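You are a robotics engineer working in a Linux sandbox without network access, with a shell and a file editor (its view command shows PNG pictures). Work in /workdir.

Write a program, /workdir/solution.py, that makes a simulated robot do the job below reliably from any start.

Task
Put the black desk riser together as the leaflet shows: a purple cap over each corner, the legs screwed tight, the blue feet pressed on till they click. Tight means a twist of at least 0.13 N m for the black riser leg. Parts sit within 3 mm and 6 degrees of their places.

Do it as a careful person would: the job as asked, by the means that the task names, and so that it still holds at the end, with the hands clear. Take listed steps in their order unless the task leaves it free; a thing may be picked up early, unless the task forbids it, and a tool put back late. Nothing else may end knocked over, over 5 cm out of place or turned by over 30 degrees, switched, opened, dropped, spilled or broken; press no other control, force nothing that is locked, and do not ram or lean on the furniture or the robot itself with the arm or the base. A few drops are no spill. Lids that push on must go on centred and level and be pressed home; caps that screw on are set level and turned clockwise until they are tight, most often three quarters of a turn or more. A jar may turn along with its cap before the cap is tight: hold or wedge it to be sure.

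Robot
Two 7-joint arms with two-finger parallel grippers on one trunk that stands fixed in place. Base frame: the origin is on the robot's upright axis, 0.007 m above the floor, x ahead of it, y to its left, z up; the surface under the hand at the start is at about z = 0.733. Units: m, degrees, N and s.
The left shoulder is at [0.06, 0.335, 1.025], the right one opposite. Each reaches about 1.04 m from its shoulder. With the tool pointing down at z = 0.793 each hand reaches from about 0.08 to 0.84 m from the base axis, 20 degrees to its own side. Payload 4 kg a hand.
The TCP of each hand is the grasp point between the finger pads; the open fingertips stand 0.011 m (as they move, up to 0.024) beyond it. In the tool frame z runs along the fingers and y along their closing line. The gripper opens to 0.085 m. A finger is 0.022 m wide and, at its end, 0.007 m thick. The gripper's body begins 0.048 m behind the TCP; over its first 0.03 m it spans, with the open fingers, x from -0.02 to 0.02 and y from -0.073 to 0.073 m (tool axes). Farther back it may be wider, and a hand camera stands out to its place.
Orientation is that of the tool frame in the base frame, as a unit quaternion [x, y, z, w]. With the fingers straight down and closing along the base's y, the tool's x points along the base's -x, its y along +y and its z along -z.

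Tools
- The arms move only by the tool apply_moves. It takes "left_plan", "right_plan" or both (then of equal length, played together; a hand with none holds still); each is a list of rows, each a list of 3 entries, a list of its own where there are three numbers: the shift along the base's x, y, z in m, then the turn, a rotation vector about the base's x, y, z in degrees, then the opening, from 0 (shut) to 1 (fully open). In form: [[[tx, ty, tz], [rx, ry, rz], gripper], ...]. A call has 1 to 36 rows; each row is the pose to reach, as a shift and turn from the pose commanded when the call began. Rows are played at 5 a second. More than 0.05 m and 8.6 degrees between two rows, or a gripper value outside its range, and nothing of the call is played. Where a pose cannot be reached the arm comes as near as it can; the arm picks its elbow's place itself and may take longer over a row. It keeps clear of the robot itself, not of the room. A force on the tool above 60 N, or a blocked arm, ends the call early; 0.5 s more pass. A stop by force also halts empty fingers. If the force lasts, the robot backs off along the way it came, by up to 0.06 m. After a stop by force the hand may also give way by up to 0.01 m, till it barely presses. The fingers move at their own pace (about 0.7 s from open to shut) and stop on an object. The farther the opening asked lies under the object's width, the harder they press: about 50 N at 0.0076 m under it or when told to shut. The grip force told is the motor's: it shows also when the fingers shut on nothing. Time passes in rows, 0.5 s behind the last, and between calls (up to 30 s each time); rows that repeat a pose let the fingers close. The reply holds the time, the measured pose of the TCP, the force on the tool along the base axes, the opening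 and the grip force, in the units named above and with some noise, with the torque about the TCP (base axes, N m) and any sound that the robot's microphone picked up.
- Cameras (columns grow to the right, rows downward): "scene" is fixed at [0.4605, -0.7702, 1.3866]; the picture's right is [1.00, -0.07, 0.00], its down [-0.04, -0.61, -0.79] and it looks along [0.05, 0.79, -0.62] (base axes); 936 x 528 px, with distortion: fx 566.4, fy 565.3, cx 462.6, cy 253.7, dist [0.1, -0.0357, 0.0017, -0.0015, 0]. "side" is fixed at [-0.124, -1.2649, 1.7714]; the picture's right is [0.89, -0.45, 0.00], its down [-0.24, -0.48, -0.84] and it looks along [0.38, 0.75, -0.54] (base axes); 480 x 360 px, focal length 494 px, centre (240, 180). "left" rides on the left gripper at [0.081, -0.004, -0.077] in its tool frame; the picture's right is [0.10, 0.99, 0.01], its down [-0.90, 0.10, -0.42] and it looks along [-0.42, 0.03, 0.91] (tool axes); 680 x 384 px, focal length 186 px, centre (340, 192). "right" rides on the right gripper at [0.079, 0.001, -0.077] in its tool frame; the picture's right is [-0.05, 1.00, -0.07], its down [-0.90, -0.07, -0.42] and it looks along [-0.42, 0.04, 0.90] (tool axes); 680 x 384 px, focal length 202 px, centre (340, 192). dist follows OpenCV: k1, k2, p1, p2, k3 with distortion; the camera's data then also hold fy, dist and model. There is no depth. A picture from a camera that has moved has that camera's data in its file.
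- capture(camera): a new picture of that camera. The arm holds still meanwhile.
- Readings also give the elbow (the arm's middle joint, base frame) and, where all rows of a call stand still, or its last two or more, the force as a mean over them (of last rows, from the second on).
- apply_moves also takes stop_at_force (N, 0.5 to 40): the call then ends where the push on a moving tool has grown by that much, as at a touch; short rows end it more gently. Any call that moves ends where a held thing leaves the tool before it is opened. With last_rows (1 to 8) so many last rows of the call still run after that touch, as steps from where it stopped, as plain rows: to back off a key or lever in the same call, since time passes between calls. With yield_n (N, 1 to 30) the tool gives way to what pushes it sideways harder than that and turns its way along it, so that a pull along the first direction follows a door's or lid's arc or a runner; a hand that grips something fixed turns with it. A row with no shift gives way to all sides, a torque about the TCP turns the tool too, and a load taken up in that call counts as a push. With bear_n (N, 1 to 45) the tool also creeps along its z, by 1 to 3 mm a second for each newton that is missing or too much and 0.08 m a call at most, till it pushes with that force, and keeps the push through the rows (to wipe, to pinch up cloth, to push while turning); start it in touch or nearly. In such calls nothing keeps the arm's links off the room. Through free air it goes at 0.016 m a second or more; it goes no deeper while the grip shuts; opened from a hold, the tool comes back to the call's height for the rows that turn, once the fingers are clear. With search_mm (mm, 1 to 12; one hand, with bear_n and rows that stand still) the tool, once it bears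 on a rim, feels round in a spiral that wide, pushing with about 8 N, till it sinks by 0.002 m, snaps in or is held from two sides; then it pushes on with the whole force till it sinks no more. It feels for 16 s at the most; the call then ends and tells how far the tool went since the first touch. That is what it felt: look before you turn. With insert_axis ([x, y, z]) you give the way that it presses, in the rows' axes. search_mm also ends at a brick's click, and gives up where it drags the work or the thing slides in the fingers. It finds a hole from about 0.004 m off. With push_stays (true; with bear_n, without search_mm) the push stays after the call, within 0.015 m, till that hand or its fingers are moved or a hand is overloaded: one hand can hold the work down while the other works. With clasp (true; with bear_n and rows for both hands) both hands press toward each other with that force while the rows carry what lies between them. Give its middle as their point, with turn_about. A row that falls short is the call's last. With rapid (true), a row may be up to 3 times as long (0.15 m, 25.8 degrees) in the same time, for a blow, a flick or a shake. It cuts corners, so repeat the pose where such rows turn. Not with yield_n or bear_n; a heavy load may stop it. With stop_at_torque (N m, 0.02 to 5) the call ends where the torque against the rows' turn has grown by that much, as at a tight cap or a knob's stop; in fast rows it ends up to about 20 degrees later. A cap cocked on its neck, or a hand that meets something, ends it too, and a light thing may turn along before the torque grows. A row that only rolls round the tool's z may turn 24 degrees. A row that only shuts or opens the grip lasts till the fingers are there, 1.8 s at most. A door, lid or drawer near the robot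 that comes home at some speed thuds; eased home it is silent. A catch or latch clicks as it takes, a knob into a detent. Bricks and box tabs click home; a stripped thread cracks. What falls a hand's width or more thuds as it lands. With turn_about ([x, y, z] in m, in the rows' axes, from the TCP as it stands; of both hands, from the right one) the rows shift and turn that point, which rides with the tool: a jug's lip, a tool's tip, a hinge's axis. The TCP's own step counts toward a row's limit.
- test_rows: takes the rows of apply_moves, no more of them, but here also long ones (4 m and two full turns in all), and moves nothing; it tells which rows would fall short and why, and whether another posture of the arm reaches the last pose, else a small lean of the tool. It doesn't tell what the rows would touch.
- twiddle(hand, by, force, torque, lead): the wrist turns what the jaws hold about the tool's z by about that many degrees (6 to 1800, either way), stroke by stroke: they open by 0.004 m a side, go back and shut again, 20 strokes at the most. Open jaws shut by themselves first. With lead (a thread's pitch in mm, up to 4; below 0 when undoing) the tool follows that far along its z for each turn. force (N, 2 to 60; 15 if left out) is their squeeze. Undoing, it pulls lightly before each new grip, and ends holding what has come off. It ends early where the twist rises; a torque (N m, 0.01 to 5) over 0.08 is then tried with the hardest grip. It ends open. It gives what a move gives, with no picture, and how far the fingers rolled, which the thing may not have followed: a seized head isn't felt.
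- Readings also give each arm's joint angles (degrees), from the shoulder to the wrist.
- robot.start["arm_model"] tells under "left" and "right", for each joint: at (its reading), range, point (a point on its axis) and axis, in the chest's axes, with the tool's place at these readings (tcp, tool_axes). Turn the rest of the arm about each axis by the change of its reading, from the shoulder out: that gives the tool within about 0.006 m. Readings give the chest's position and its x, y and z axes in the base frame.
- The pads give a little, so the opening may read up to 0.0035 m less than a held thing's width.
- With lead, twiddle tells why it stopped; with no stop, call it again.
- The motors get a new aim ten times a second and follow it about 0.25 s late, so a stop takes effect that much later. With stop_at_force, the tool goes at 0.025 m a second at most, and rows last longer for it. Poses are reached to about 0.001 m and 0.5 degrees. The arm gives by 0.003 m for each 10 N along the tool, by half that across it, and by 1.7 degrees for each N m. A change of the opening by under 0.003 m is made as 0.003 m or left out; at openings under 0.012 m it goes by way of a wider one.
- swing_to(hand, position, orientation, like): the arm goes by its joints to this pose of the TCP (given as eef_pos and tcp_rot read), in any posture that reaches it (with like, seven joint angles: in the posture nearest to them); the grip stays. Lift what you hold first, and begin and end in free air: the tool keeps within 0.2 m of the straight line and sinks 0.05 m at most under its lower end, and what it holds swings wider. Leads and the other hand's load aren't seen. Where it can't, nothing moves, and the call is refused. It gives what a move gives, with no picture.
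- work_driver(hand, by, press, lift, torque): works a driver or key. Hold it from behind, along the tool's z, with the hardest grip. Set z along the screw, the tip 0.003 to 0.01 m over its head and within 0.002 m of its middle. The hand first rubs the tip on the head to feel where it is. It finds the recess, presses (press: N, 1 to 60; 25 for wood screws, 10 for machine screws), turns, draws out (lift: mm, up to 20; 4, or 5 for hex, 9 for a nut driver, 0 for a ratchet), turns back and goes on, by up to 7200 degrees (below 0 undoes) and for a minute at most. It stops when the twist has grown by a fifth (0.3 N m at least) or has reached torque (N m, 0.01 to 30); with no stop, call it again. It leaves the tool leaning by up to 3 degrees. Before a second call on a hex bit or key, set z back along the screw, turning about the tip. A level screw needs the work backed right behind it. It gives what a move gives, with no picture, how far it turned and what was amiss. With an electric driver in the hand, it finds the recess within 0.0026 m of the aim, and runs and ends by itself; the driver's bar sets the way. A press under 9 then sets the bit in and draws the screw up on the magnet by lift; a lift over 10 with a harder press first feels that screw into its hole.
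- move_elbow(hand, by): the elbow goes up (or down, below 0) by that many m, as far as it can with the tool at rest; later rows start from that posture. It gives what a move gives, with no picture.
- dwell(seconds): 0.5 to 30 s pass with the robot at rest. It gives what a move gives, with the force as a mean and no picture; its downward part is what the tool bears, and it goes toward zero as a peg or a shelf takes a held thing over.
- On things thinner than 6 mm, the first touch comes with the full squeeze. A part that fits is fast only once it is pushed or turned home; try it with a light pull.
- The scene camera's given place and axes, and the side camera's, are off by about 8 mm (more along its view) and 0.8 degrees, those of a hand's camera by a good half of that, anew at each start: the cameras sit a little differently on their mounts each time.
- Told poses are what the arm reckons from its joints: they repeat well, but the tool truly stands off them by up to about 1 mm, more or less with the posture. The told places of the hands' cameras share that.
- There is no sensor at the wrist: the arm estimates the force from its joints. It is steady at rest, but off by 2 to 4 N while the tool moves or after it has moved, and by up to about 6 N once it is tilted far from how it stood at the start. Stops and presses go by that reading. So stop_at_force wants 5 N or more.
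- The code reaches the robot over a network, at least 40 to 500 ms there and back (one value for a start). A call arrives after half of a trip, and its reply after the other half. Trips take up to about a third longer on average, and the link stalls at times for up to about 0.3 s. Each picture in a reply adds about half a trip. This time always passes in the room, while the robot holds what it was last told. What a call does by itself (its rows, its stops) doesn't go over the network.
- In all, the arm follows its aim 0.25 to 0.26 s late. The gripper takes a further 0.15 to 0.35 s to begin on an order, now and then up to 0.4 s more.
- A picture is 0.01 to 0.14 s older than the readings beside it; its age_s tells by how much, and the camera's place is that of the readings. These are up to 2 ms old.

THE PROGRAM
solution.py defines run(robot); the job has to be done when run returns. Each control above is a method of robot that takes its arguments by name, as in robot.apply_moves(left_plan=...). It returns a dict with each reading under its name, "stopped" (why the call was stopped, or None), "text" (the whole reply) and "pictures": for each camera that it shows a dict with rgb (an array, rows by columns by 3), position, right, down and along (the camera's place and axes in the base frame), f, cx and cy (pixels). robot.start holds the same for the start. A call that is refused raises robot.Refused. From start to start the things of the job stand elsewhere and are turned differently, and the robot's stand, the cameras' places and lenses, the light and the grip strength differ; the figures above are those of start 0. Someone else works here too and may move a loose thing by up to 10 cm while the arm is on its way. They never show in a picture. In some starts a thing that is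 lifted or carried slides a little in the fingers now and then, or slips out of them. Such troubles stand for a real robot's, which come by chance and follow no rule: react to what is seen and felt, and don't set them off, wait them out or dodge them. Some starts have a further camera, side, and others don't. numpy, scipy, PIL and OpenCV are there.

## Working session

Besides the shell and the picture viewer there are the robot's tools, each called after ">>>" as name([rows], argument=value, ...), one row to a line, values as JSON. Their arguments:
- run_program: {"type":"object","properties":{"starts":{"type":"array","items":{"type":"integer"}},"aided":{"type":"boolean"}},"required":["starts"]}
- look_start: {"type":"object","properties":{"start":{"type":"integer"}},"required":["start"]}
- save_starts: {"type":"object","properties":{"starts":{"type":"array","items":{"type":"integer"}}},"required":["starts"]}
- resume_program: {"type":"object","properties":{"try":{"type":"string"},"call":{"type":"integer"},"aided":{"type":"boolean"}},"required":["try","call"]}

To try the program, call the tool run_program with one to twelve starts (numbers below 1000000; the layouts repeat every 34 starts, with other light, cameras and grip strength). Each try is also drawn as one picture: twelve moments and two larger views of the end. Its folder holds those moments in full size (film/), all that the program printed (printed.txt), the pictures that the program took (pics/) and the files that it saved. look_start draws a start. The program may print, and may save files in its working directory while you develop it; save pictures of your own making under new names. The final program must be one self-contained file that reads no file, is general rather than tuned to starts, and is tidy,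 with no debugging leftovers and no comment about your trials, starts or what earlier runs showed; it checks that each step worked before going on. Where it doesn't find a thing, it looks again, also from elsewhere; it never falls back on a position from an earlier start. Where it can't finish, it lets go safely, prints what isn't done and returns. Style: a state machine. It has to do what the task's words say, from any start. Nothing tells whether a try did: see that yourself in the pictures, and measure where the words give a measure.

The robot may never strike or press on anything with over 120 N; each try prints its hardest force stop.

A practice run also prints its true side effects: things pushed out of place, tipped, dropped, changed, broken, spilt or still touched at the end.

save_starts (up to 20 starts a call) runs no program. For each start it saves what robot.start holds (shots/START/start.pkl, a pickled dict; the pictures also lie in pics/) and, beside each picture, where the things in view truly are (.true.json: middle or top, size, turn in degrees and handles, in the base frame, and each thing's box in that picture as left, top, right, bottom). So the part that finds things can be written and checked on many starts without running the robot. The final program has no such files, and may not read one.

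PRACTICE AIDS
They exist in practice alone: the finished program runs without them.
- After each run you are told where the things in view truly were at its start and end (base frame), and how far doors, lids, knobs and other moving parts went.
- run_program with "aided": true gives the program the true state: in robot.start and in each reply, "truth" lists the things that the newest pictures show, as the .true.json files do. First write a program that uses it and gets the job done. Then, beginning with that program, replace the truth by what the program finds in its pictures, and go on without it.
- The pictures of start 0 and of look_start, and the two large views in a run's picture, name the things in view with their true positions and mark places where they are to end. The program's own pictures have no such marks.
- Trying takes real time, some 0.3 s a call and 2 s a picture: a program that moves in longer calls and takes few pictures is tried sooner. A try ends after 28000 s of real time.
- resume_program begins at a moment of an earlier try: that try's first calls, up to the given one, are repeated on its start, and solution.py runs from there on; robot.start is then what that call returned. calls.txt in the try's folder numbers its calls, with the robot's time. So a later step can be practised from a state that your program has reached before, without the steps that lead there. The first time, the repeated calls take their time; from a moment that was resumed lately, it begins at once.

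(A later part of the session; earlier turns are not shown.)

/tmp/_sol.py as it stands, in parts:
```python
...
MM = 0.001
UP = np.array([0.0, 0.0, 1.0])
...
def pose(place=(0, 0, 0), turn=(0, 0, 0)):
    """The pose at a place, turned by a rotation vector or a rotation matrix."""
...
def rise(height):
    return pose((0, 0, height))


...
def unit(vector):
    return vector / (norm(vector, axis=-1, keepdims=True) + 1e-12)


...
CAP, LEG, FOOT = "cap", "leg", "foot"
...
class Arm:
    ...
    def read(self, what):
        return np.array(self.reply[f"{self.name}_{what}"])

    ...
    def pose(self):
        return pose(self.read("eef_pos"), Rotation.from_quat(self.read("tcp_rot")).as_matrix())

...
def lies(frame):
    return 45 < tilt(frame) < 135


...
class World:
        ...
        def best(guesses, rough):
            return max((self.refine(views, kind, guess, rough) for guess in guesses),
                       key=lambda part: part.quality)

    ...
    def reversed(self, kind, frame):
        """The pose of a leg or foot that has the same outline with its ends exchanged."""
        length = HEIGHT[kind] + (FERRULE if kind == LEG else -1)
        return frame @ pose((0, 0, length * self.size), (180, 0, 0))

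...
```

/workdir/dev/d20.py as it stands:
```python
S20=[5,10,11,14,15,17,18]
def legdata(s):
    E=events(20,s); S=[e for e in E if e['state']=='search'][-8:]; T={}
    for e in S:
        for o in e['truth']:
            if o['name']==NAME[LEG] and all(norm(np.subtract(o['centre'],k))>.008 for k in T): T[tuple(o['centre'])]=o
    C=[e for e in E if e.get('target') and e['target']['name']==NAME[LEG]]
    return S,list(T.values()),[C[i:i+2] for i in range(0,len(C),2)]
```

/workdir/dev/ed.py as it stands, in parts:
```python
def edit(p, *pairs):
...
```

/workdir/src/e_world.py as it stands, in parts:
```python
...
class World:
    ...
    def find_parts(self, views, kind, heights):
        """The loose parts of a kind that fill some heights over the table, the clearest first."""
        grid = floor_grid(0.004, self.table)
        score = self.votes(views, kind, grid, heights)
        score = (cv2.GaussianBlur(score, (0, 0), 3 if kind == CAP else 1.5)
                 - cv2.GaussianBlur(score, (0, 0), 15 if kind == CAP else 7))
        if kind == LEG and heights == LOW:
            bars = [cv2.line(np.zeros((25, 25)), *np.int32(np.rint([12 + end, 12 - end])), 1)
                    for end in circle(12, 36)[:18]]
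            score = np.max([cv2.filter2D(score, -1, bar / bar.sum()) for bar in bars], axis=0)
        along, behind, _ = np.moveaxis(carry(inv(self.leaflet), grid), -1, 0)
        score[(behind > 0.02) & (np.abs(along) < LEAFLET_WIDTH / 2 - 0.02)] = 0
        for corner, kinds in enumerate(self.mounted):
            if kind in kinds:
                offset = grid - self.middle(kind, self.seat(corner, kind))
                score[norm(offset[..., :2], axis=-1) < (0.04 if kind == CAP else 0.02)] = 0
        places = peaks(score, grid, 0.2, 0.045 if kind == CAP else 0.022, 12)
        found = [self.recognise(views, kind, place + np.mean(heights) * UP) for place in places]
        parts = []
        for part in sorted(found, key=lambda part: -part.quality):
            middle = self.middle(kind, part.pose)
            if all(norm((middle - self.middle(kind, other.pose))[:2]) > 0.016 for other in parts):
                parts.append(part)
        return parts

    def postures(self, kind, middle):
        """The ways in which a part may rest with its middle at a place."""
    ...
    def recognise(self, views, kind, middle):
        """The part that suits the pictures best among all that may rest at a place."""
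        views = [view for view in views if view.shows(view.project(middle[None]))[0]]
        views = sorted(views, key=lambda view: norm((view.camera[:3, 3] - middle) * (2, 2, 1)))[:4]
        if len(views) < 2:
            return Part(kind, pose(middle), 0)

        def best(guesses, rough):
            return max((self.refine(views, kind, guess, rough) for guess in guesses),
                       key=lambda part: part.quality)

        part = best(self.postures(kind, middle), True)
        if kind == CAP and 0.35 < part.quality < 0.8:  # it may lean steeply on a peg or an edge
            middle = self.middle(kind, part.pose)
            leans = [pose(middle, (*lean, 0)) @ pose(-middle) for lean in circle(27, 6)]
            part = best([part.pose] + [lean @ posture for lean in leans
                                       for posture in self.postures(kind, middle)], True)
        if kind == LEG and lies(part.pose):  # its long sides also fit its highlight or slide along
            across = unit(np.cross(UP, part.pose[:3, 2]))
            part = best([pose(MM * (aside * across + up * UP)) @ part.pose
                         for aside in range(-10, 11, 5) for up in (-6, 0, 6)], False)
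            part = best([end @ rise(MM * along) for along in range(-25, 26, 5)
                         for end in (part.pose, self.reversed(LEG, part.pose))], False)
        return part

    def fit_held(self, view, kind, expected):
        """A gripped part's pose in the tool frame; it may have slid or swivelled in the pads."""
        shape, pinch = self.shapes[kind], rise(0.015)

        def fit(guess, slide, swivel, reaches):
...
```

```bash
cd /workdir && cat src/g_job.py
```

```text
# -------------------------------------------------------------------------------------- the job

ORDER = (CAP, LEG, FOOT)
RECOGNISED = 0.5  # the least quality of a fit that counts as having seen the thing
MOST_GAP = {CAP: 0.0045, LEG: 0.006, FOOT: 0.008}  # over the seat, for a part that has gone on
UNSEEN_SLIP = 0.0035  # so far a part may have slid in the fingers without showing it
CLOSE_LOOK = {CAP: 0.088, LEG: 0.135, FOOT: 0.088}
PROBES = MM * np.array([(0, 0), (0, 0), (3, 0), (-3, 0), (0, 2), (0, -2)])
TIGHT = 0.13
TORQUE_DOUBT = 0.35  # by so much the arm's own estimate of a twist may be off
STROKE_PUSH, STROKE_SLOPE, TRIAL_STROKE = 27, 0.38, 80
HARDEST_SQUEEZE, HARDEST_PUSH = 0.0085, 45
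FEWEST_TURNS, MOST_TURNS = 2, 9
MOST_TROUBLES, MOST_SEARCHES, MOST_FASTENINGS = 25, 5, 3


class Job:
    """The state machine: each state is a method that returns the next state."""

    def __init__(self, robot):
        self.robot = robot
        self.arms = [Arm(robot, name) for name in ("left", "right")]
        self.world = self.planner = None
        self.part = self.plan = None
        self.views = []
        self.held = None  # the part's pose in the tool frame while it is gripped
        self.stroke, self.drag, self.turns = None, 0.0, 0.0
        self.placed = self.fastened = False
        self.troubles = self.searches = self.attempts = self.fastenings = 0
        self.doubtful = []  # the kinds of the mounted parts that could not be made fast

    def run(self):
        state = self.find_top
        while state:
            try:
                state = state()
            except (Trouble, self.robot.Refused) as trouble:
                print(f"{state.__name__}: {trouble}")
                self.troubles += 1
                if state == self.finish:
                    state = self.report
                elif state == self.give_up:
                    state = self.finish
                else:
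                    state = self.recover if self.troubles < MOST_TROUBLES else self.give_up

    # ---- moving and looking

    def use(self, arm):
        """Makes an arm the working one; the other waits at home."""
        self.arm = self.arms[self.arms[0] is arm]
        if not self.arm.at_home:
            self.travel(self.arm.home)
        self.arm = arm

    def travel(self, goal, above=False):
        """Goes up, across and down to a pose, or stays above it where that is not clear."""
        arm = self.arm
        arm.aim = arm.pose
        if self.planner is None:
            return arm.follow(arm.route(arm.aim, goal))
        load = None if self.held is None else (self.part.kind, self.held)
        if above:
            goal = self.planner.crossing(arm, goal, goal, load)[0]
        across = self.planner.crossing(arm, arm.aim, goal, load)
        arm.follow(arm.route(arm.aim, across[0]), across, arm.route(across[-1], goal))

    def look_from(self, place, yaw=0, lean=20):
        """A picture with the TCP at or over a place; yaw counts from the line to the shoulder."""
        self.travel(tool_pose(place, heading(place - self.arm.shoulder) + yaw, lean), above=True)
        return self.arm.look()

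    def look_at(self, place, distance, aside=0.0):
        """A picture with the fingers pointing beside a place, leaning as suits the arm."""
        if self.held is None:
            self.arm.opening = 0.07
        leans = np.arange(-40, 56, 5)
        tools = np.array([tool_pose(place, heading(place - self.arm.shoulder), lean)
                          @ pose((0, aside, -distance)) for lean in leans])
        costs = np.minimum(self.arm.strain(tools), 9) + ((leans - 15) / 30) ** 2
        self.travel(tools[costs.argmin()], above=True)
        return self.arm.look()

    def overview(self, top, variant=0):
        """Pictures of the working arm's half of the table; each variant looks from elsewhere."""
        outward, back = -self.arm.side * top[:3, 0], top[:3, 1]
        shift = 0.05 * circle(1, 5)[2 * variant % 5] * (variant > 0)
        self.arm.opening = FULL_OPENING
        return [self.look_from(top[:3, 3] + (out + shift[0]) * outward + (depth + shift[1]) * back
                               + (0.28 - 0.05 * (variant % 2)) * UP, 0, lean)
                for out, depth, lean in [(0.3, -0.15, 22), (0.28, 0.05, 28), (0.08, 0.02, 35),
                                         (0.05, -0.17, 15)]]

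    def calibration_views(self, top):
        """Pictures of the top with the working hand turned and leaning in many ways."""
        toward = unit((self.arm.shoulder - top[:3, 3]) * (1, 1, 0))
        return [self.look_from(top[:3, 3] + back * toward + height * UP, yaw, lean)
                for back, height, yaw, lean in [(0.06, 0.2, -100, 0), (0.06, 0.19, -65, 25),
                                                (0.03, 0.16, 0, 25), (0.06, 0.19, 65, 25),
                                                (0.06, 0.2, 100, 0)]]

    def track_top(self, view):
        cover = []
        if self.held is not None:
            cover = placed(self.world.shapes[self.part.kind], view.tool @ self.held)
        self.world.track_top(view, cover)

    def take_stock(self, views):
        """Lists the loose parts that the pictures show."""
        world = self.world
        world.loose = []
        for kind, heights in [(LEG, TALL), (LEG, LOW), (CAP, LOW), (FOOT, LOW)]:
            count = len(self.open_corners(kind))
            found = [part for part in world.loose if part.kind == kind]
            if sum(part.quality > RECOGNISED + 0.15 for part in found) < count:
                found += world.find_parts(views, kind, heights)
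                found.sort(key=lambda part: -part.quality)
                world.loose = ([part for part in world.loose if part.kind != kind]
                               + [part for part in found[:count] if part.quality > RECOGNISED - 0.1])

    def open_corners(self, kind):
        return [corner for corner, kinds in enumerate(self.world.mounted) if kind not in kinds]

    def grips_part(self):
        return (abs(self.arm.read("width") - self.planner.width(self.part.kind)) < 0.0045
                and self.arm.read("grip_force") > 5)

    def check_grip(self):
        if not self.grips_part():
            raise Trouble(f"the {self.part.kind} is not between the fingers")

    def gap(self):
        """How high the held part is over the place where it is to end."""
        return (self.arm.pose @ self.held)[2, 3] - (self.world.top @ self.plan.place)[2, 3]

    def hover(self, plan):
        """Brings a plan's open hand over the uppermost part at its corner."""
        arm, kind = plan.arm, self.world.mounted[plan.corner][-1]
        self.arm, arm.opening = arm, self.planner.width(kind) + JAW_PLAY
        over = rise(HOVER[kind]) @ self.world.top @ plan.place @ plan.pick
        self.travel(over)
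        arm.settle(over)

    def enclose(self, plan):
        """Lowers a plan's open hand round the uppermost part at its corner."""
        kind = self.world.mounted[plan.corner][-1]
        self.hover(plan)
        plan.arm.shift(-HOVER[kind] * UP, step=0.005, stop_at_force=8)
        if apart(plan.arm.pose, self.world.top @ plan.place @ plan.pick) > 0.003:
            raise Trouble(f"the fingers do not get round the mounted {kind}")

    def let_go(self):
        """Takes the load off the hand, opens it a little and lifts it off the part."""
        arm, kind = self.arm, self.part.kind
        arm.relax()
        arm.grip(self.planner.width(kind) + JAW_PLAY)
        self.held = None
        arm.shift(HOVER[kind] * UP)

    def push_until_click(self):
        """Pushes down ever harder until there is a click, the fingers slide or it is too hard."""
        arm = self.arm
        height = arm.pose[2, 3]
        for _ in range(12):
            if (arm.clicked or arm.read("ft_force")[2] > HARDEST_PUSH
                    or arm.pose[2, 3] < height - 0.009 or arm.push_down(5)):
                break

    def grip_leg(self, angle):
        """Grips the leg at most an angle before the stroke's end; returns the poses from there."""
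        arm, stroke = self.arm, self.stroke
        tools = self.world.top @ self.plan.place @ stroke.grasps
        here = np.argmin([norm(turn_between(arm.aim, tool)) for tool in tools])
        first = np.argmax(stroke.angles <= angle)
        arm.play(tools[np.linspace(here, first, abs(here - first) + 1, dtype=int)])
        arm.grip(self.planner.width(LEG) - arm.squeeze)
        self.check_grip()
        self.turns += stroke.angles[first] / 360
        return tools[first:]

    def drive_leg(self, path):
        """Aims the hand that grips the leg along a path; returns its downward push at the end."""
        arm = self.arm
        if arm.play([*steps_between(arm.aim, path[0], 0.012), *path]):
            raise Trouble("the leg or the top gave way")
        self.check_grip()
        return (arm.pose[2, 3] - arm.aim[2, 3]) / arm.give

    def free_leg(self):
        self.arm.relax()
        self.arm.grip(self.planner.width(LEG) + 0.009)

    # ---- states: finding things

    def find_top(self):
        """Brings the arms home, finds the top and tunes both cameras on it."""
        views = [arm.look() for arm in self.arms]
        for arm in self.arms:
            arm.swing_home()
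        lookouts = list(itertools.product([0.42, 0.54], self.arms))
        while True:
            fits = [fit_top([view], spot_top(view), MM, [10, 8, 5, 3, 2, 2]) for view in views[-2:]]
            top, size, _, share = max(fits, key=lambda fit: fit[3])
            if share > 0.65:
                break
            if not lookouts:
                print("The riser's top is nowhere to be seen.")
                return self.finish
            ahead, arm = lookouts.pop(0)
            self.use(arm)
            views.append(self.look_from(np.array([ahead, 0.13 * arm.side, 1.08]), 0, 30))
        for arm in self.arms[::-1]:
            self.use(arm)
            views += self.overview(top) + self.calibration_views(top)
        for reaches in ([12, 10, 8, 5], FINE):
            top, size, errors, share = fit_top(views, top, size, reaches)
            for mount, error in errors:
                mount.error = error
        if share < 0.6:
            raise Trouble("the pictures of the top do not agree")
        self.world = World(top, size)
        self.world.find_leaflet(views)
        self.take_stock(views)
        self.planner = Planner(self.world, self.arms)
        return self.choose if len(self.world.loose) == len(ORDER) * len(STUDS) else self.search

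    def search(self):
        """Looks over the whole table again."""
        self.searches += 1
        views = []
        for arm in sorted(self.arms, key=lambda arm: arm is not self.arm):
            self.use(arm)
            views += self.overview(self.world.top, self.searches)
        self.take_stock(views)
        return self.choose

    def choose(self):
        """Picks the next part: all caps come before the legs, and all legs before the feet."""
        kind = next((kind for kind in ORDER if self.open_corners(kind)), None)
        if kind is None:
            return self.finish
        parts = [part for part in self.world.loose if part.kind == kind]
        if not parts:
            return self.search if self.searches < MOST_SEARCHES else self.finish
        self.part = min(parts, key=lambda part: part.failures
                        + norm(part.pose[:3, 3] - self.arm.shoulder))
        return self.inspect

    def inspect(self):
        """Measures the part from close by and plans its move."""
        part, world = self.part, self.world
        middle = world.middle(part.kind, part.pose)
        self.use(min(self.arms, key=lambda arm: norm(middle - arm.shoulder)
                     - 0.15 * (arm is self.arm)))
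        distance = CLOSE_LOOK[FOOT if lies(part.pose) else part.kind]
        self.views = [self.look_at(middle, distance, aside) for aside in (-0.06, 0.06)]
        seen = world.recognise(self.views, part.kind, middle)
        if seen.quality < RECOGNISED:
            return self.lose_part
        if part.kind != CAP and lies(seen.pose):
            way = seen.pose[:3, 2] if part.kind == FOOT else 0.7 * np.cross(UP, seen.pose[:3, 2])
            self.views += [self.look_at(middle + end * way, distance) for end in (-0.1, 0.1)]
            seen = world.recognise(self.views, part.kind, world.middle(part.kind, seen.pose))
        unmoved = norm(world.middle(part.kind, seen.pose) - middle) < 0.003
        part.sightings = part.sightings * unmoved + 1
        part.pose = world.right_way_round(self.views, seen)
        if part.kind != CAP and lies(part.pose):
            part.pose = part.pose @ spin(heading(part.pose[2, :2]))
        self.plan = self.planner.plan(part, self.open_corners(part.kind), self.arm)
        if self.plan is None:
            raise Trouble(f"no hand can take the {part.kind}")
        return self.approach

    def lose_part(self):
        print(f"A {self.part.kind} is not where it was.")
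        self.world.loose.remove(self.part)
        return self.search if self.searches < MOST_SEARCHES else self.choose

    # ---- states: moving a part

    def approach(self):
        """Hovers over the part, makes sure that it is still there and lowers the open hand."""
        part, plan, world = self.part, self.plan, self.world
        self.use(plan.arm)
        arm = self.arm
        arm.opening = self.planner.width(part.kind) + JAW_PLAY
        closing_line = (part.pose @ plan.pick)[:3, 1]
        away = HOVER[part.kind] * unit(UP - closing_line * closing_line[2])
        self.travel(pose(away) @ part.pose @ plan.pick)
        view = arm.look()
        now = world.refine([view], part.kind, part.pose, rough=False)
        if now.quality > RECOGNISED and apart(now.pose, part.pose) < 0.005:
            part.pose = world.refine(self.views + [view], part.kind, part.pose, rough=False).pose
        elif part.sightings < 2:
            return self.inspect
        arm.settle(pose(away) @ part.pose @ plan.pick)
        arm.shift(-away, step=0.005, stop_at_force=7)
        if apart(arm.pose, part.pose @ plan.pick) > 0.003:
            part.blocked.append(closing_line)
            raise Trouble(f"something is in the way beside the {part.kind}")
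        return self.pick_up

    def pick_up(self):
        arm, part = self.arm, self.part
        arm.grip(0)
        self.check_grip()
        self.held = inv(arm.pose) @ part.pose
        self.world.loose.remove(part)
        arm.shift(HOVER[part.kind] * UP, step=0.012)
        self.check_grip()
        self.attempts = 0
        return self.carry

    def carry(self):
        self.travel(rise(HOVER[CAP]) @ self.world.top @ self.plan.place @ inv(self.held))
        self.check_grip()
        return self.align

    def align(self):
        """Measures the held part and the top in one picture and brings the two in line."""
        arm, kind, world = self.arm, self.part.kind, self.world
        view = arm.look()
        self.held, _ = world.fit_held(view, kind, self.held)
        self.track_top(view)
        probe = arm.pose[:2, :2] @ PROBES[self.attempts]
        arm.settle(pose((*probe, 0.026 if kind == FOOT else 0.02)) @ world.top @ self.plan.place
                   @ inv(self.held))
        self.check_grip()
        return self.set_down if self.plan.corner is None else self.insert

    def set_down(self):
        """Rests the part on the top, to be gripped anew."""
        self.arm.shift(-(self.gap() + 0.003) * UP, step=0.003, stop_at_force=5)
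        self.part.pose = self.arm.pose @ self.held
        self.part.blocked = []
        self.world.loose.append(self.part)
        self.let_go()
        return self.inspect

    def insert(self):
        """Lowers the part onto its stud or leg and feels whether it went all the way."""
        arm, kind = self.arm, self.part.kind
        arm.clicked = False
        arm.shift(-(self.gap() + 0.008) * UP, step=0.003, stop_at_force=6)
        if self.gap() > MOST_GAP[kind]:
            self.check_grip()
            arm.feel_round()
        if abs(self.gap()) < MOST_GAP[kind] + UNSEEN_SLIP:
            return self.release
        arm.shift((HOVER[CAP] - self.gap()) * UP)
        self.check_grip()
        self.attempts += 1
        if self.attempts == len(PROBES):
            self.plan = self.planner.rest(self.part, arm, self.held)
            raise Trouble(f"the {kind} does not go on")
        return self.align

    def release(self):
        """Leaves the part at its corner; a foot is first pushed home in the grip."""
        kind, corner = self.part.kind, self.plan.corner
        if kind == FOOT:
            self.push_until_click()
        self.fastened = self.arm.clicked if kind == FOOT else kind == CAP
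        self.turns, self.fastenings = 0.0, 0
        self.world.mounted[corner].append(kind)
        self.placed = True
        self.let_go()
        return self.verify

    # ---- states: making a part fast

    def verify(self):
        """Looks whether the part sits in its place."""
        world, kind, corner = self.world, self.part.kind, self.plan.corner
        for aside in (0.04, -0.06):
            view = self.look_at(world.middle(kind, world.seat(corner, kind)), CLOSE_LOOK[kind],
                                aside)
            self.track_top(view)
            seat = world.seat(corner, kind)
            seen = world.refine([view], kind, seat, rough=False)
            if seen.quality > RECOGNISED and apart(seen.pose, seat) < MOST_GAP[kind]:
                break
        else:
            world.mounted[corner].remove(kind)
            self.placed = False
            raise Trouble(f"the {kind} does not sit at its corner")
        if not self.fastened:
            self.fastenings += 1
            if self.fastenings <= MOST_FASTENINGS:
                return self.reach_leg if kind == LEG else self.press
            self.doubtful.append(kind)
        self.placed = False
        self.searches = 0
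        return self.choose

    def reach_leg(self):
        """Puts one hand round the leg while the other grips the riser at its far end."""
        self.plan, self.stroke = self.planner.stroke(self.plan.corner)
        brace = self.stroke.brace
        if brace is None:
            self.use(self.plan.arm)
            self.enclose(self.plan)
            return self.try_leg
        for plan in sorted([self.plan, brace], key=lambda plan: plan.arm is not self.arm):
            self.enclose(plan)
        brace.arm.grip(self.planner.width(self.world.mounted[brace.corner][-1]) - 0.002)
        self.arm = self.plan.arm
        return self.try_leg

    def try_leg(self):
        """Measures the twist that the leg bears, with a push and then a short, level stroke.

        The push shows how much the fingers can drag. While the leg follows them, all that drag
        keeps pointing down. Once it is seated they slip round it and sink, and the part of the
        drag that no longer points down is the twist.
        """
        arm = self.arm
        tools = rise(-STROKE_PUSH * arm.give) @ self.grip_leg(TRIAL_STROKE)
        self.drag = self.drive_leg(tools[:1])
        idle = arm.read("torque")[2]
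        push = min(self.drive_leg(tools), self.drag)
        twist = arm.read("torque")[2] - idle - TORQUE_DOUBT
        if (self.drag - push) * arm.give > 0.0045:
            twist = self.planner.width(LEG) / 2 * np.sqrt(self.drag ** 2 - push ** 2)
        self.free_leg()
        if twist > TIGHT and self.turns > FEWEST_TURNS:
            self.fastened = True
            return self.leave_leg
        if self.turns > MOST_TURNS:
            self.turns = FEWEST_TURNS
            raise Trouble("the leg does not get tight")
        if self.drag < STROKE_PUSH - 4 and arm.squeeze < HARDEST_SQUEEZE:
            arm.squeeze += 0.0013 if self.drag > 0.6 * STROKE_PUSH else 0.0026
            return self.try_leg
        return self.screw

    def screw(self):
        """Turns the leg clockwise by one stroke, with the fingers dragging down along it."""
        arm, stroke, tools = self.arm, self.stroke, self.grip_leg(360)
        ramp = STROKE_SLOPE * self.planner.width(LEG) / 2 * np.radians(stroke.angles)
        depth = max(STROKE_PUSH * arm.give, STROKE_PUSH / 2 * arm.give + ramp[0])
        push = self.drive_leg([rise(height - depth) @ tool for height, tool in zip(ramp, tools)])
        resisted = (self.drag - push) * arm.give > 0.003 or arm.read("torque")[2] > 0.7
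        drifted = norm((arm.pose - arm.aim)[:2, 3]) > 0.003
        self.free_leg()
        if drifted and stroke.brace is None:
            self.track_top(arm.look())
        return self.try_leg if resisted or self.turns > MOST_TURNS else self.screw

    def leave_leg(self):
        for arm in self.arms:
            arm.withdraw()
        self.use(self.arm)
        return self.verify

    def press(self):
        """Presses the foot home with the tips of the shut fingers."""
        plan = min((self.planner.hold(arm, self.plan.corner) for arm in self.arms),
                   key=lambda plan: plan.cost)
        if np.isinf(plan.cost):
            raise Trouble("no hand can press the foot")
        arm, foot = plan.arm, self.world.top @ plan.place
        self.use(arm)
        self.hover(plan)
        arm.grip(0)
        over = arm.pose
        tip = over @ pose((0.011 * np.clip(-10 * over[2, 0], -1, 1), 0, fingertip(0)))
        touch = pose((foot @ rise(FOOT_HEIGHT * self.world.size) - tip)[:3, 3]) @ over
        arm.settle(rise(0.012) @ touch)
        arm.clicked = False
        arm.shift(-0.018 * UP, step=0.003, stop_at_force=6)
        self.push_until_click()
        if not arm.clicked and apart(arm.pose, touch) < 0.01:
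            arm.bear_down(HARDEST_PUSH)
        self.fastened = arm.clicked
        arm.slide(over)
        return self.verify

    # ---- states: trouble and the end

    def recover(self):
        """Frees the hands, finds the top again and goes on with what is left."""
        world = self.world
        if self.held is not None and not self.grips_part():
            print(f"The {self.part.kind} slipped out of the fingers.")
            self.held = None
        for arm in self.arms:
            if arm is self.arm and self.held is not None:
                arm.shift(HOVER[LEG] * UP)
            else:
                arm.withdraw()
            arm.right_elbow()
        self.use(self.arm)
        if self.planner is None:
            return self.find_top
        self.track_top(self.look_at(world.top[:3, 3], 0.26, 0.1 * (-1) ** self.troubles))
        self.attempts = 0
        if self.placed:
            return self.verify
        if self.held is not None:
            return self.carry
        if self.part in world.loose:
            self.part.failures += 1
            return self.choose
        return self.search

    def give_up(self):
        """Puts down what the hand holds."""
        if self.held is not None and self.grips_part():
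            self.plan = self.planner.rest(self.part, self.arm, self.held)
            self.carry()
            self.set_down()
        return self.finish

    def finish(self):
        """Takes the hands well clear of the work."""
        self.held = None
        for arm in self.arms:
            arm.withdraw()
        for arm in self.arms:
            self.use(arm)
        return self.report

    def report(self):
        undone = [f"{len(self.open_corners(kind))} corner(s) without a {kind}"
                  for kind in ORDER if self.open_corners(kind)] if self.world else ["everything"]
        if self.placed:
            self.doubtful.append(self.part.kind)
        undone += [f"a {kind} that is not known to be fast" for kind in self.doubtful]
        print("Not done: " + "; ".join(undone) if undone else "The riser is assembled.")


def run(robot):
    Job(robot).run()
```

```bash
cd /workdir && cat dev/rectest.py && cat /tmp/l5.py && cat dev/lib.py && cat dev/ed.py && cat dev/build.sh && cat dev/hooks.py && cat dev/extra0.py
```

```text
# rectest.py cap|leg|foot|stand : recognise on all logged inspect views
exec(open('/workdir/dev/lib.py').read())
from multiprocessing import Pool
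mode=sys.argv[1]; kind={'cap':CAP,'foot':FOOT}.get(mode,LEG); minrun=int(sys.argv[2]) if len(sys.argv)>2 else 17
def groups():
    for d in sorted(glob.glob('/workdir/runs/0*')):
        run,s=int(d.split('/')[-1][:3]),int(d.split('start')[1])
        if run<minrun or not os.path.exists(d+'/ev.pkl'): continue
        E=events(run,s)
        for k,g in itertools.groupby(E,key=lambda e:(e['state'],id(e.get('target')))):
            g=list(g)
            if not g[0]['truth']: continue
            if k[0]=='inspect' and g[0]['part'][0]==kind and (kind!=LEG or lies(g[0]['part'][1])==(mode=='leg')): yield run,s,g[:4 if lies(g[0]['part'][1]) else 2]
            if k[0]=='close' and mode=='leg' and g[0]['target']['name']==NAME[LEG]: yield run,s,g
def one(a):
    run,s,g=a; W=evworld(g[0]); V=[evview(e) for e in g]; t=time.time()
    m=np.array(g[0]['target']['centre'])+[.004,-.004,-.005] if 'target' in g[0] else W.middle(kind,g[0]['part'][1])
    T=[o for e in g[::-1] for o in e['truth']]; out=[]
    for n in range(2,len(V)+1,2):
        p=W.recognise(V[:n],kind,m); m=W.middle(kind,p.pose); c=cmp(W,p,T); out.append(c)
    bad='X' in c or float(c.split()[1][1:])>2.8 or p.quality<.65 or (kind==CAP and abs(int(c.split('y')[1]))>8)
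    return '%d/%d@%d %s'%(run,s,g[0]['call'],' > '.join(out)),bad,time.time()-t,p.quality
cv2.setNumThreads(1)
with Pool(2) as P: R=P.map(one,list(groups()))
for r in R:
    if r[1] or mode=='leg': print(r[0],'BAD'*r[1])
print(len(R),'bad',sum(r[1] for r in R),'time %.2f'%np.mean([r[2] for r in R]),'q pct',np.percentile([r[3] for r in R],[5,25,50]))
exec(open('/workdir/dev/lib.py').read()); exec(open('/workdir/dev/d20.py').read())
for s in [int(a) for a in sys.argv[1:]] or S20:
    S,T,C=legdata(s); V=[evview(e) for e in S]; W=evworld(S[-1]); W.loose=[]
    W.track_top(V[3],[]); W.track_top(V[7],[])
    print('==',s,[o['tilt'] for o in T])
    for h in (TALL,LOW):
        t=time.time(); P=W.find_parts(V,LEG,h); print('  ','%.0fs'%(time.time()-t),' | '.join(cmp(W,p,T) for p in P[:7]))
        W.loose+=[p for p in P if p.quality>.5 and h is TALL]
    for pair in C:
        o=pair[0]['target']; t=time.time(); p=W.recognise([evview(e) for e in pair],LEG,np.array(o['centre'])+[.003,-.003,.001]); print('     close',cmp(W,p,[o]),'rev q%.2f'%W.refine([evview(e) for e in pair],LEG,W.reversed(LEG,p.pose),False).quality,'%.1fs'%(time.time()-t))
import glob,sys,pickle,time,os
sys.path.insert(0,'/workdir/dev')
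from truth import things,start
_src=''.join(open(f).read() for f in sorted(glob.glob('/workdir/src/*.py')))
open('/tmp/_sol.py','w').write(_src)
exec(compile(_src,'/tmp/_sol.py','exec'))
np.set_printoptions(precision=4,suppress=True,linewidth=200)
def tile(ims,n):
    ims=list(ims)
    while len(ims)%n: ims.append(np.zeros_like(ims[0]))
    return np.vstack([np.hstack(ims[i:i+n]) for i in range(0,len(ims),n)])
def bgr(v,g=.7): return np.ascontiguousarray((255*(v.rgb[...,::-1]/255)**g).astype(np.uint8))
def load(run,s):
    L=pickle.load(open(f'/workdir/runs/{run:03d}_start{s}/log.pkl','rb')); M={}; V=[]
    for e in L:
        m=M.setdefault(e['hand'],Mount(e['told'])); v=View(e['picture'],m,e['width']); v.tag=e['tag']; v.hand=e['hand']; V.append(v)
    return V,M
def calib(V):
    top,size,_,sh=max((fit_top([v],spot_top(v),MM,[10,8,5,3,2,2]) for v in V[:2]),key=lambda r:r[3])
    for reaches in([12,10,8,5],[3,2,1.5,1.5]):
        top,size,errs,sh=fit_top(V,top,size,reaches)
        for m,e in errs: m.error=e
    return top,size,sh
S12=[3,5,9,12,16,19,26,27,28,29,31,32]
def survey12(s):
    V,M=load(12,s); top,size,err=pickle.load(open('/workdir/dev/calib12.pkl','rb'))[s]
    for h in M: M[h].error=err[h]
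    return [v for v in V if v.tag!='home'],top,size
NAME={CAP:'purple corner cap',LEG:'black riser leg',FOOT:'blue foot'}
def cmp(W,p,TH):
    c=(p.pose@pose(np.array((4.8,4.8,3) if p.kind==CAP else (0,0,HEIGHT[p.kind]/2))*W.size))[:3,3]
    o=min((o for o in TH if o['name']==NAME[p.kind]),key=lambda o:norm(c-o['centre'])); e=(c-o['centre'])*1000
    if norm(e)>20: return 'X q%.2f'%p.quality
    return 'q%.2f e%.1f t%d/%s'%(p.quality,norm(e),round(tilt(p.pose)),o.get('tilt'))+(' y%d'%round(wrap(heading(p.pose[:3,0])-o['yaw'])) if p.kind==CAP else '')
def overlay(v,shape,frame,box=240,z=None,covers=None):
    pts,n=v.outline(shape,frame,v.camera,v.blind if covers is None else v.blind|v.paint(covers,2)); al=v.project(carry(frame,np.vstack(list(itertools.chain(*shape)))))
    al=np.clip(al,0,[680,384]); c=(al.min(0)+al.max(0))/2; z=z or box/(1.5*max((al.max(0)-al.min(0)).max(),8))
    A=np.array([[z,0,box/2-z*c[0]],[0,z,box/2-z*c[1]]]); im=cv2.warpAffine(bgr(v),A,(box,box),flags=cv2.INTER_CUBIC)
    if len(pts):
        for a in v.project(carry(frame,pts))*z+A[:,2]: cv2.circle(im,tuple(a.round().astype(int).tolist()),1 if z>2 else 0,(0,255,0),-1)
    return im
import json
def events(run,s):
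    d=f'/workdir/runs/{run:03d}_start{s}'; E=pickle.load(open(d+'/ev.pkl','rb'))
    files=sorted(f for f in glob.glob(d+'/pics/*.png') if not os.path.basename(f).startswith('000') and ('left' in f or 'right' in f))
    files.sort(key=lambda f:int(os.path.basename(f).split('_')[0]))
    for e,f in zip(E,files): e['file']=f
    return E
def evview(e):
    p=json.load(open(e['file'][:-4]+'.json')); p['rgb']=cv2.imread(e['file'])[...,::-1]
    return View(p,Mount(e['told'],e['error']),e['width'])
def evworld(e):
    w=e['world']; W=World(w['top'],w['size']); W.table=w['table']; W.leaflet=w['leaflet']; W.mounted=w['mounted']; W.loose=[Part(k,p) for k,p in w['loose']]; return W
class FakeRobot:
    def __init__(s,n): s.start=start(n)
def arms_for(n): r=FakeRobot(n%34); return [Arm(r,h) for h in('left','right')]
def edit(p, *pairs):
    p='/workdir/src/'+p+'.py'; s=open(p).read()
    for a,b in pairs:
        if isinstance(a,tuple):
            assert s.count(a[0])==1,(p,a,s.count(a[0])); i=s.index(a[0]); s=s[:i]+b+s[s.index(a[1],i):]
        else:
            assert s.count(a)==1,(p,a,s.count(a)); s=s.replace(a,b)
    open(p,'w').write(s)
#!/bin/bash
cd /workdir; cat src/*.py > solution.py
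if [ "$1" != final ]; then cat dev/hooks.py >> solution.py; [ -f dev/extra.py ] && cat dev/extra.py >> solution.py; fi
python3 -c "import ast;ast.parse(open('/workdir/solution.py').read())"; wc -l solution.py


# ======================= development hooks (not part of the final program)
import pickle, time, traceback
_LOG = open('dev.txt', 'w'); _TR = []; _EV = []; _S = dict(truth=None, n=0, job=None, state='', calls=0)
_NAME = {CAP: 'purple corner cap', LEG: 'black riser leg', FOOT: 'blue foot'}
np.set_printoptions(precision=1, suppress=True, linewidth=200)
def L(*a): print(*a, file=_LOG, flush=True)
class _Robot:
    def __init__(s, r): s._r = r; s.start = r.start; s.Refused = r.Refused
    def __getattr__(s, n):
        f = getattr(s._r, n)
        def g(**k):
            r = f(**k); _S['calls'] += 1
            if r.get('truth'): _S['truth'] = r['truth']
            if 't' in r: _S['t'] = r['t']
            if 'left_elbow' in r: _TR.append(dict(call=_S['calls'], name=n, state=_S['state'], args=k, **{a: b for a, b in r.items() if a not in ('pictures', 'truth', 'text')}))
            x = [l[:330] for l in r['text'].split('\n') if l and not l.startswith(('t:', 'left_', 'right_', 'chest', 'left joints allow', 'right joints allow', 'stops so far')) and 'changed by as much' not in l]
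            if n == 'move_elbow': L('      elbow')
            elif x and n != 'capture': L('      !', n, x)
            return r
        return g
def _err(W, kind, frame):
    if not _S['truth']: return ''
    c = (frame @ pose(np.array((4.8, 4.8, 3) if kind == CAP else (0, 0, HEIGHT[kind] / 2)) * W.size))[:3, 3]
    O = [o for o in _S['truth'] if o['name'] == _NAME[kind]]
    if not O: return 'no truth'
    o = min(O, key=lambda o: norm(c - o['centre']))
    return 'err %s tilt %.0f/%s' % ((c - o['centre']) * 1000, tilt(frame), o.get('tilt')) + (' yaw %.0f' % wrap(heading(frame[:3, 0]) - o['yaw']) if kind == CAP else '')
def _wrap(cls, name, after):
    f = getattr(cls, name)
    def g(self, *a, **k):
        r = f(self, *a, **k); after(self, r, *a, **k); return r
    g.__name__ = name; setattr(cls, name, g)
def _look(a, v):
    v.call = _S['calls']; j = _S['job']; W = j.world
    _EV.append(dict(call=v.call, hand=a.name, width=float(v.width), told=a.mount.told, error=a.mount.error, state=_S['state'], held=j.held,
                    part=j.part and (j.part.kind, j.part.pose), truth=_S['truth'],
                    world=W and dict(top=W.top, size=W.size, table=W.table, leaflet=W.leaflet, mounted=[list(m) for m in W.mounted], loose=[(p.kind, p.pose) for p in W.loose])))
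_wrap(Arm, 'look', _look)
_wrap(Job, 'take_stock', lambda j, r, v: [L('    stock', p.kind, p.pose[:3, 3] * 1000, 'q%.2f tilt %.0f' % (p.quality, tilt(p.pose))) for p in j.world.loose])
_wrap(World, 'recognise', lambda W, p, *a, **k: _S['state'] not in ('find_top', 'search') and L('    recognise q%.2f' % p.quality, p.pose[:3, 3] * 1000, 'tilt %.0f' % tilt(p.pose), _err(W, p.kind, p.pose)))
_wrap(World, 'refine', lambda W, p, v, kind, g, rough=True: rough or _S['state'] not in ('approach', 'verify') or L('    refine', len(v), 'q%.2f' % p.quality, (p.pose - g)[:3, 3] * 1000, _err(W, p.kind, p.pose)))
_wrap(World, 'hollowness', lambda W, r, *a: r is not None and L('    hollow %.2f' % r))
_wrap(World, 'fit_held', lambda W, r, v, kind, e: L('    held q%.2f' % r[1], (r[0] - e)[:3, 3] * 1000, turn_between(e, r[0]), _err(W, kind, v.tool @ r[0])))
def _plan(P, p, part, *a):
    if p: L('    plan %.1f' % p.cost, p.arm.name, 'corner', p.corner, 'pitch %.0f' % (180 - tilt(p.pick)), 'pick', np.array(p.arm.posture(part.pose @ p.pick)) * [1000, 1, 1, 1], 'place', np.array(p.arm.posture(P.world.top @ p.place @ p.pick)) * [1000, 1, 1, 1])
_wrap(Planner, 'plan', _plan)
_tt = Job.track_top
def _track(j, *a, **k):
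    old = j.world.top; r = _tt(j, *a, **k); new = j.world.top
    L('    top moved', (new - old)[:3, 3] * 1000, '%.1f' % turn_between(old, new)[2]); return r
Job.track_top = _track
def _state(name):
    f = getattr(Job, name)
    def g(j):
        _S['state'] = name; t = time.process_time()
        name == 'screw' or L('%s %s call %d t %.0f real %.0f' % (name, j.part.kind if j.part else '', _S['calls'], _S.get('t', 0), time.time() - _S['t0']))
        try: r = f(j)
        except Exception as e:
            L('   TROUBLE', repr(e)); raise
        if name in ('insert', 'set_down') and j.held is not None: L('    gap %.1f' % (j.gap() * 1000), 'off', ((j.arm.pose @ j.held) - j.world.top @ j.plan.place)[:2, 3] * 1000, 'F', j.arm.read('ft_force'))
        if name == 'pick_up': L('    width %.1f of %.1f' % (j.arm.read('width') * 1000, j.planner.width(j.part.kind) * 1000), j.arm.read('grip_force'), j.arm.read('joint angles'))
        if name == 'verify': L('    seat', _err(j.world, j.part.kind, j.world.seat(j.plan.corner, j.part.kind)))
        return r
    g.__name__ = name; setattr(Job, name, g)
_wrap(Job, 'push_until_click', lambda j, r: L('    pushed', j.arm.clicked, 'F', j.arm.read('ft_force'), 'lag %.1f' % ((j.arm.pose - j.arm.aim)[2, 3] * 1000), j.held is not None and 'gap %.1f' % (j.gap() * 1000)))
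MOST_TROUBLES = 8
_names = [n for n, f in vars(Job).items() if callable(f)]
for _n in _names[_names.index('find_top'):]: _state(_n)
def run(robot):
    _S['t0'] = time.time(); j = _S['job'] = Job(_Robot(robot))
    try: j.run()
    except Exception: L(traceback.format_exc()); print(traceback.format_exc()[-600:])
    finally: pickle.dump(_EV, open('ev.pkl', 'wb')); pickle.dump(_TR, open('trace.pkl', 'wb'))

def _drive(j, r, path):
    a = j.arm; L('    stroke %s lean %.0f n %d sq %.1f grip %.0f push %.1f Fz %.1f lag %.1f off %s T %.2f turns %.1f' % (a.name, 180 - tilt(a.pose), len(path), a.squeeze * 1000, a.read('grip_force'), r, a.read('ft_force')[2], (a.pose[2, 3] - a.aim[2, 3]) * 1000, (a.pose - a.aim)[:2, 3] * 1000, a.read('torque')[2], j.turns))
_wrap(Job, 'drive_leg', _drive)
def _free(j, r):
    if _S['truth'] and _S['state'] == 'try_leg':
        j.arm.look(); T = _S['truth']; leg = j.world.top @ j.plan.place
        L('      true', [(o['foot_top_z'][0], o['yaw'], o['tilt']) for o in T if o['name'] == _NAME[LEG] and norm(np.array(o['centre'][:2]) - leg[:2, 3]) < .03], 'seat %.4f' % leg[2, 3], [(o['centre'][:2], o['yaw']) for o in T if 'top' in o['name']])
_wrap(Job, 'free_leg', _free)
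_fr = Arm.feel_round
def feel_round(a):
    j = _S['job']; t = _S['t']; g = j.gap() * 1000; _fr(a)
    L('    felt gap %.1f -> %.1f' % (g, j.gap() * 1000), 'off', ((j.arm.pose @ j.held) - j.world.top @ j.plan.place)[:2, 3] * 1000, 'dt %.0f' % (_S['t'] - t))
Arm.feel_round = feel_round
```

```bash
cd /workdir && python3 - <<'E'
exec(open('dev/ed.py').read())
edit('e_world',(("        if kind == LEG and lies(part.pose):  # its long","        return part\n\n    def fit_held"),
'''        if kind == LEG and lies(part.pose):  # its long sides also fit its highlight or slide along

            def slid(leg, shifts):
                return [end @ rise(MM * shift) for shift in shifts
                        for end in (leg, self.reversed(LEG, leg))]

            part = best(slid(part.pose, (-16, -8, 0, 8, 16)), False)
            across = unit(np.cross(UP, part.pose[:3, 2]))
            part = best([pose(MM * (aside * across + up * UP)) @ part.pose
                         for aside in range(-10, 11, 5) for up in (-6, 0, 6)], False)
            part = best(slid(part.pose, range(-25, 26, 5)), False)
'''))
E
time python3 dev/rectest.py leg 20; time python3 /tmp/l5.py
```

```text
20/10@297 q0.88 e0.5 t90/90 
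20/10@301 q0.83 e0.8 t89/90 
20/10@305 q0.93 e0.7 t90/90 
20/11@304 q0.77 e1.0 t89/90 
20/11@308 q0.92 e0.9 t91/90 
20/11@312 q0.80 e1.0 t92/90 
20/14@300 q0.78 e0.9 t90/90 
20/15@304 q0.94 e1.0 t97/96 
20/15@308 q0.94 e0.7 t96/96 
20/15@312 q0.81 e1.6 t90/90 
20/17@293 q0.90 e0.2 t84/84 
20/17@297 q0.90 e1.7 t90/88 
20/18@290 q0.44 e7.8 t94/90 BAD
20/18@294 q0.93 e1.2 t90/90 
20/18@298 q0.79 e2.8 t90/90 
20/5@283 q0.94 e0.8 t90/90 
20/5@287 q0.75 e2.4 t89/90 
20/5@291 q0.95 e0.8 t90/90 
22/12@321 q0.86 e1.7 t98/98 > q0.88 e1.7 t98/98 
22/12@353 q0.81 e1.6 t91/90 > q0.78 e1.4 t91/90 
22/22@537 q0.93 e0.8 t81/82 > q0.92 e0.5 t81/82 
22/23@212 q0.93 e1.6 t90/90 > q0.91 e1.6 t90/90 
22/25@212 q0.84 e0.4 t82/82 > q0.80 e0.4 t82/82 
22/26@209 q0.80 e2.8 t90/90 > q0.78 e2.8 t90/90 
22/26@228 q0.72 e1.1 t89/90 > q0.71 e1.1 t89/90 
22/26@619 q0.89 e0.7 t90/90 > q0.88 e0.8 t90/90 
22/26@666 q0.83 e0.7 t91/90 > q0.82 e0.4 t91/90 
22/26@679 q0.84 e0.8 t90/90 > q0.84 e0.7 t90/90 
22/26@693 q0.84 e0.6 t92/90 > q0.83 e0.5 t91/90 
22/26@705 q0.84 e0.8 t91/90 > q0.83 e0.6 t90/90 
22/26@719 q0.85 e0.3 t92/90 > q0.83 e0.6 t90/90 
22/28@587 q0.78 e0.7 t91/90 > q0.78 e0.5 t91/90 
22/8@620 q0.90 e1.5 t91/90 > q0.91 e0.9 t90/90 
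33 bad 1 time 1.27 q pct [0.7371 0.7922 0.833 ]
== 5 [90, 90, 0, 90]
   1s q0.85 e1.5 t0/0 | X q0.43 | X q0.43 | X q0.43 | X q0.43 | X q0.39 | X q0.39
   12s q0.89 e0.5 t90/90 | q0.88 e1.1 t90/90 | q0.81 e3.0 t92/90 | X q0.43 | X q0.40 | X q0.38
     close q0.94 e0.8 t90/90 rev q0.54 0.8s
     close q0.75 e2.3 t89/90 rev q0.46 0.8s
     close q0.95 e0.8 t90/90 rev q0.55 0.8s
== 10 [90, 0, 90, 90]
   1s q0.77 e1.7 t0/0 | X q0.49 | X q0.46 | X q0.38 | X q0.37 | X q0.22 | X q0.16
   12s q0.84 e0.3 t90/90 | q0.81 e0.6 t90/90 | q0.76 e2.3 t89/90 | X q0.39 | X q0.38 | X q0.28
     close q0.87 e0.6 t90/90 rev q0.51 0.7s
     close q0.83 e0.8 t89/90 rev q0.48 0.7s
     close q0.93 e0.6 t90/90 rev q0.53 0.7s
== 11 [90, 90, 90, 0]
   1s q0.78 e1.1 t0/0 | X q0.51 | X q0.43 | X q0.42 | X q0.39 | X q0.26 | X q0.20
   11s q0.83 e1.2 t90/90 | q0.83 e1.7 t90/90 | X q0.31 | X q0.27 | X q0.27 | X q0.25 | X q0.23
     close q0.77 e0.8 t89/90 rev q0.41 0.8s
     close q0.92 e0.9 t91/90 rev q0.53 0.8s
     close q0.80 e1.1 t92/90 rev q0.55 0.8s
== 14 [0, 90, 0, 0]
   1s q0.96 e1.7 t0/0 | q0.66 e1.3 t0/0 | X q0.37 | X q0.36 | X q0.36 | X q0.26 | X q0.22
   11s q0.53 e17.9 t92/90 | X q0.52 | X q0.45 | X q0.44 | X q0.43 | X q0.30 | X q0.28
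     close q0.77 e0.7 t91/90 rev q0.55 0.7s
== 15 [96, 96, 0, 90]
   1s q0.87 e1.1 t0/0 | X q0.41 | X q0.33 | X q0.32 | X q0.31 | X q0.24 | X q0.24
   10s q0.90 e0.9 t96/96 | q0.87 e0.8 t96/96 | q0.79 e1.5 t90/90 | X q0.44 | X q0.38 | X q0.36 | X q0.34
     close q0.94 e1.0 t97/96 rev q0.58 0.7s
     close q0.93 e0.9 t96/96 rev q0.55 0.7s
     close q0.83 e1.6 t90/90 rev q0.56 0.7s
== 17 [84, 0, 0, 88]
   1s q0.63 e7.3 t0/0 | X q0.41 | X q0.37 | X q0.35 | X q0.32 | X q0.29 | X q0.27
   12s q0.88 e0.6 t85/84 | q0.87 e1.0 t88/88 | X q0.27 | X q0.25 | X q0.24 | X q0.17
     close q0.90 e0.2 t85/84 rev q0.49 0.7s
     close q0.90 e1.7 t90/88 rev q0.48 0.7s
== 18 [90, 0, 90, 90]
   1s q0.95 e1.8 t0/0 | X q0.51 | X q0.50 | X q0.35 | X q0.35 | X q0.34 | X q0.32
   11s q0.85 e2.2 t88/90 | q0.80 e2.1 t90/90 | q0.64 e2.7 t88/90 | X q0.40 | X q0.34 | X q0.34 | X q0.31
     close q0.47 e4.7 t87/90 rev q0.28 0.7s
     close q0.93 e1.3 t90/90 rev q0.52 0.7s
     close q0.80 e2.8 t90/90 rev q0.45 0.7s
real	0m23.515s
user	0m42.831s
sys	0m0.565s

real	1m36.356s
user	1m36.114s
sys	0m0.345s
```

```bash
cd /workdir && cp dev/extra.py dev/extra_drop.py && cp dev/extra0.py dev/extra.py && dev/build.sh && rm -rf /tmp/src_023 && cp -r src /tmp/src_023
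```

```text
1832 solution.py
```

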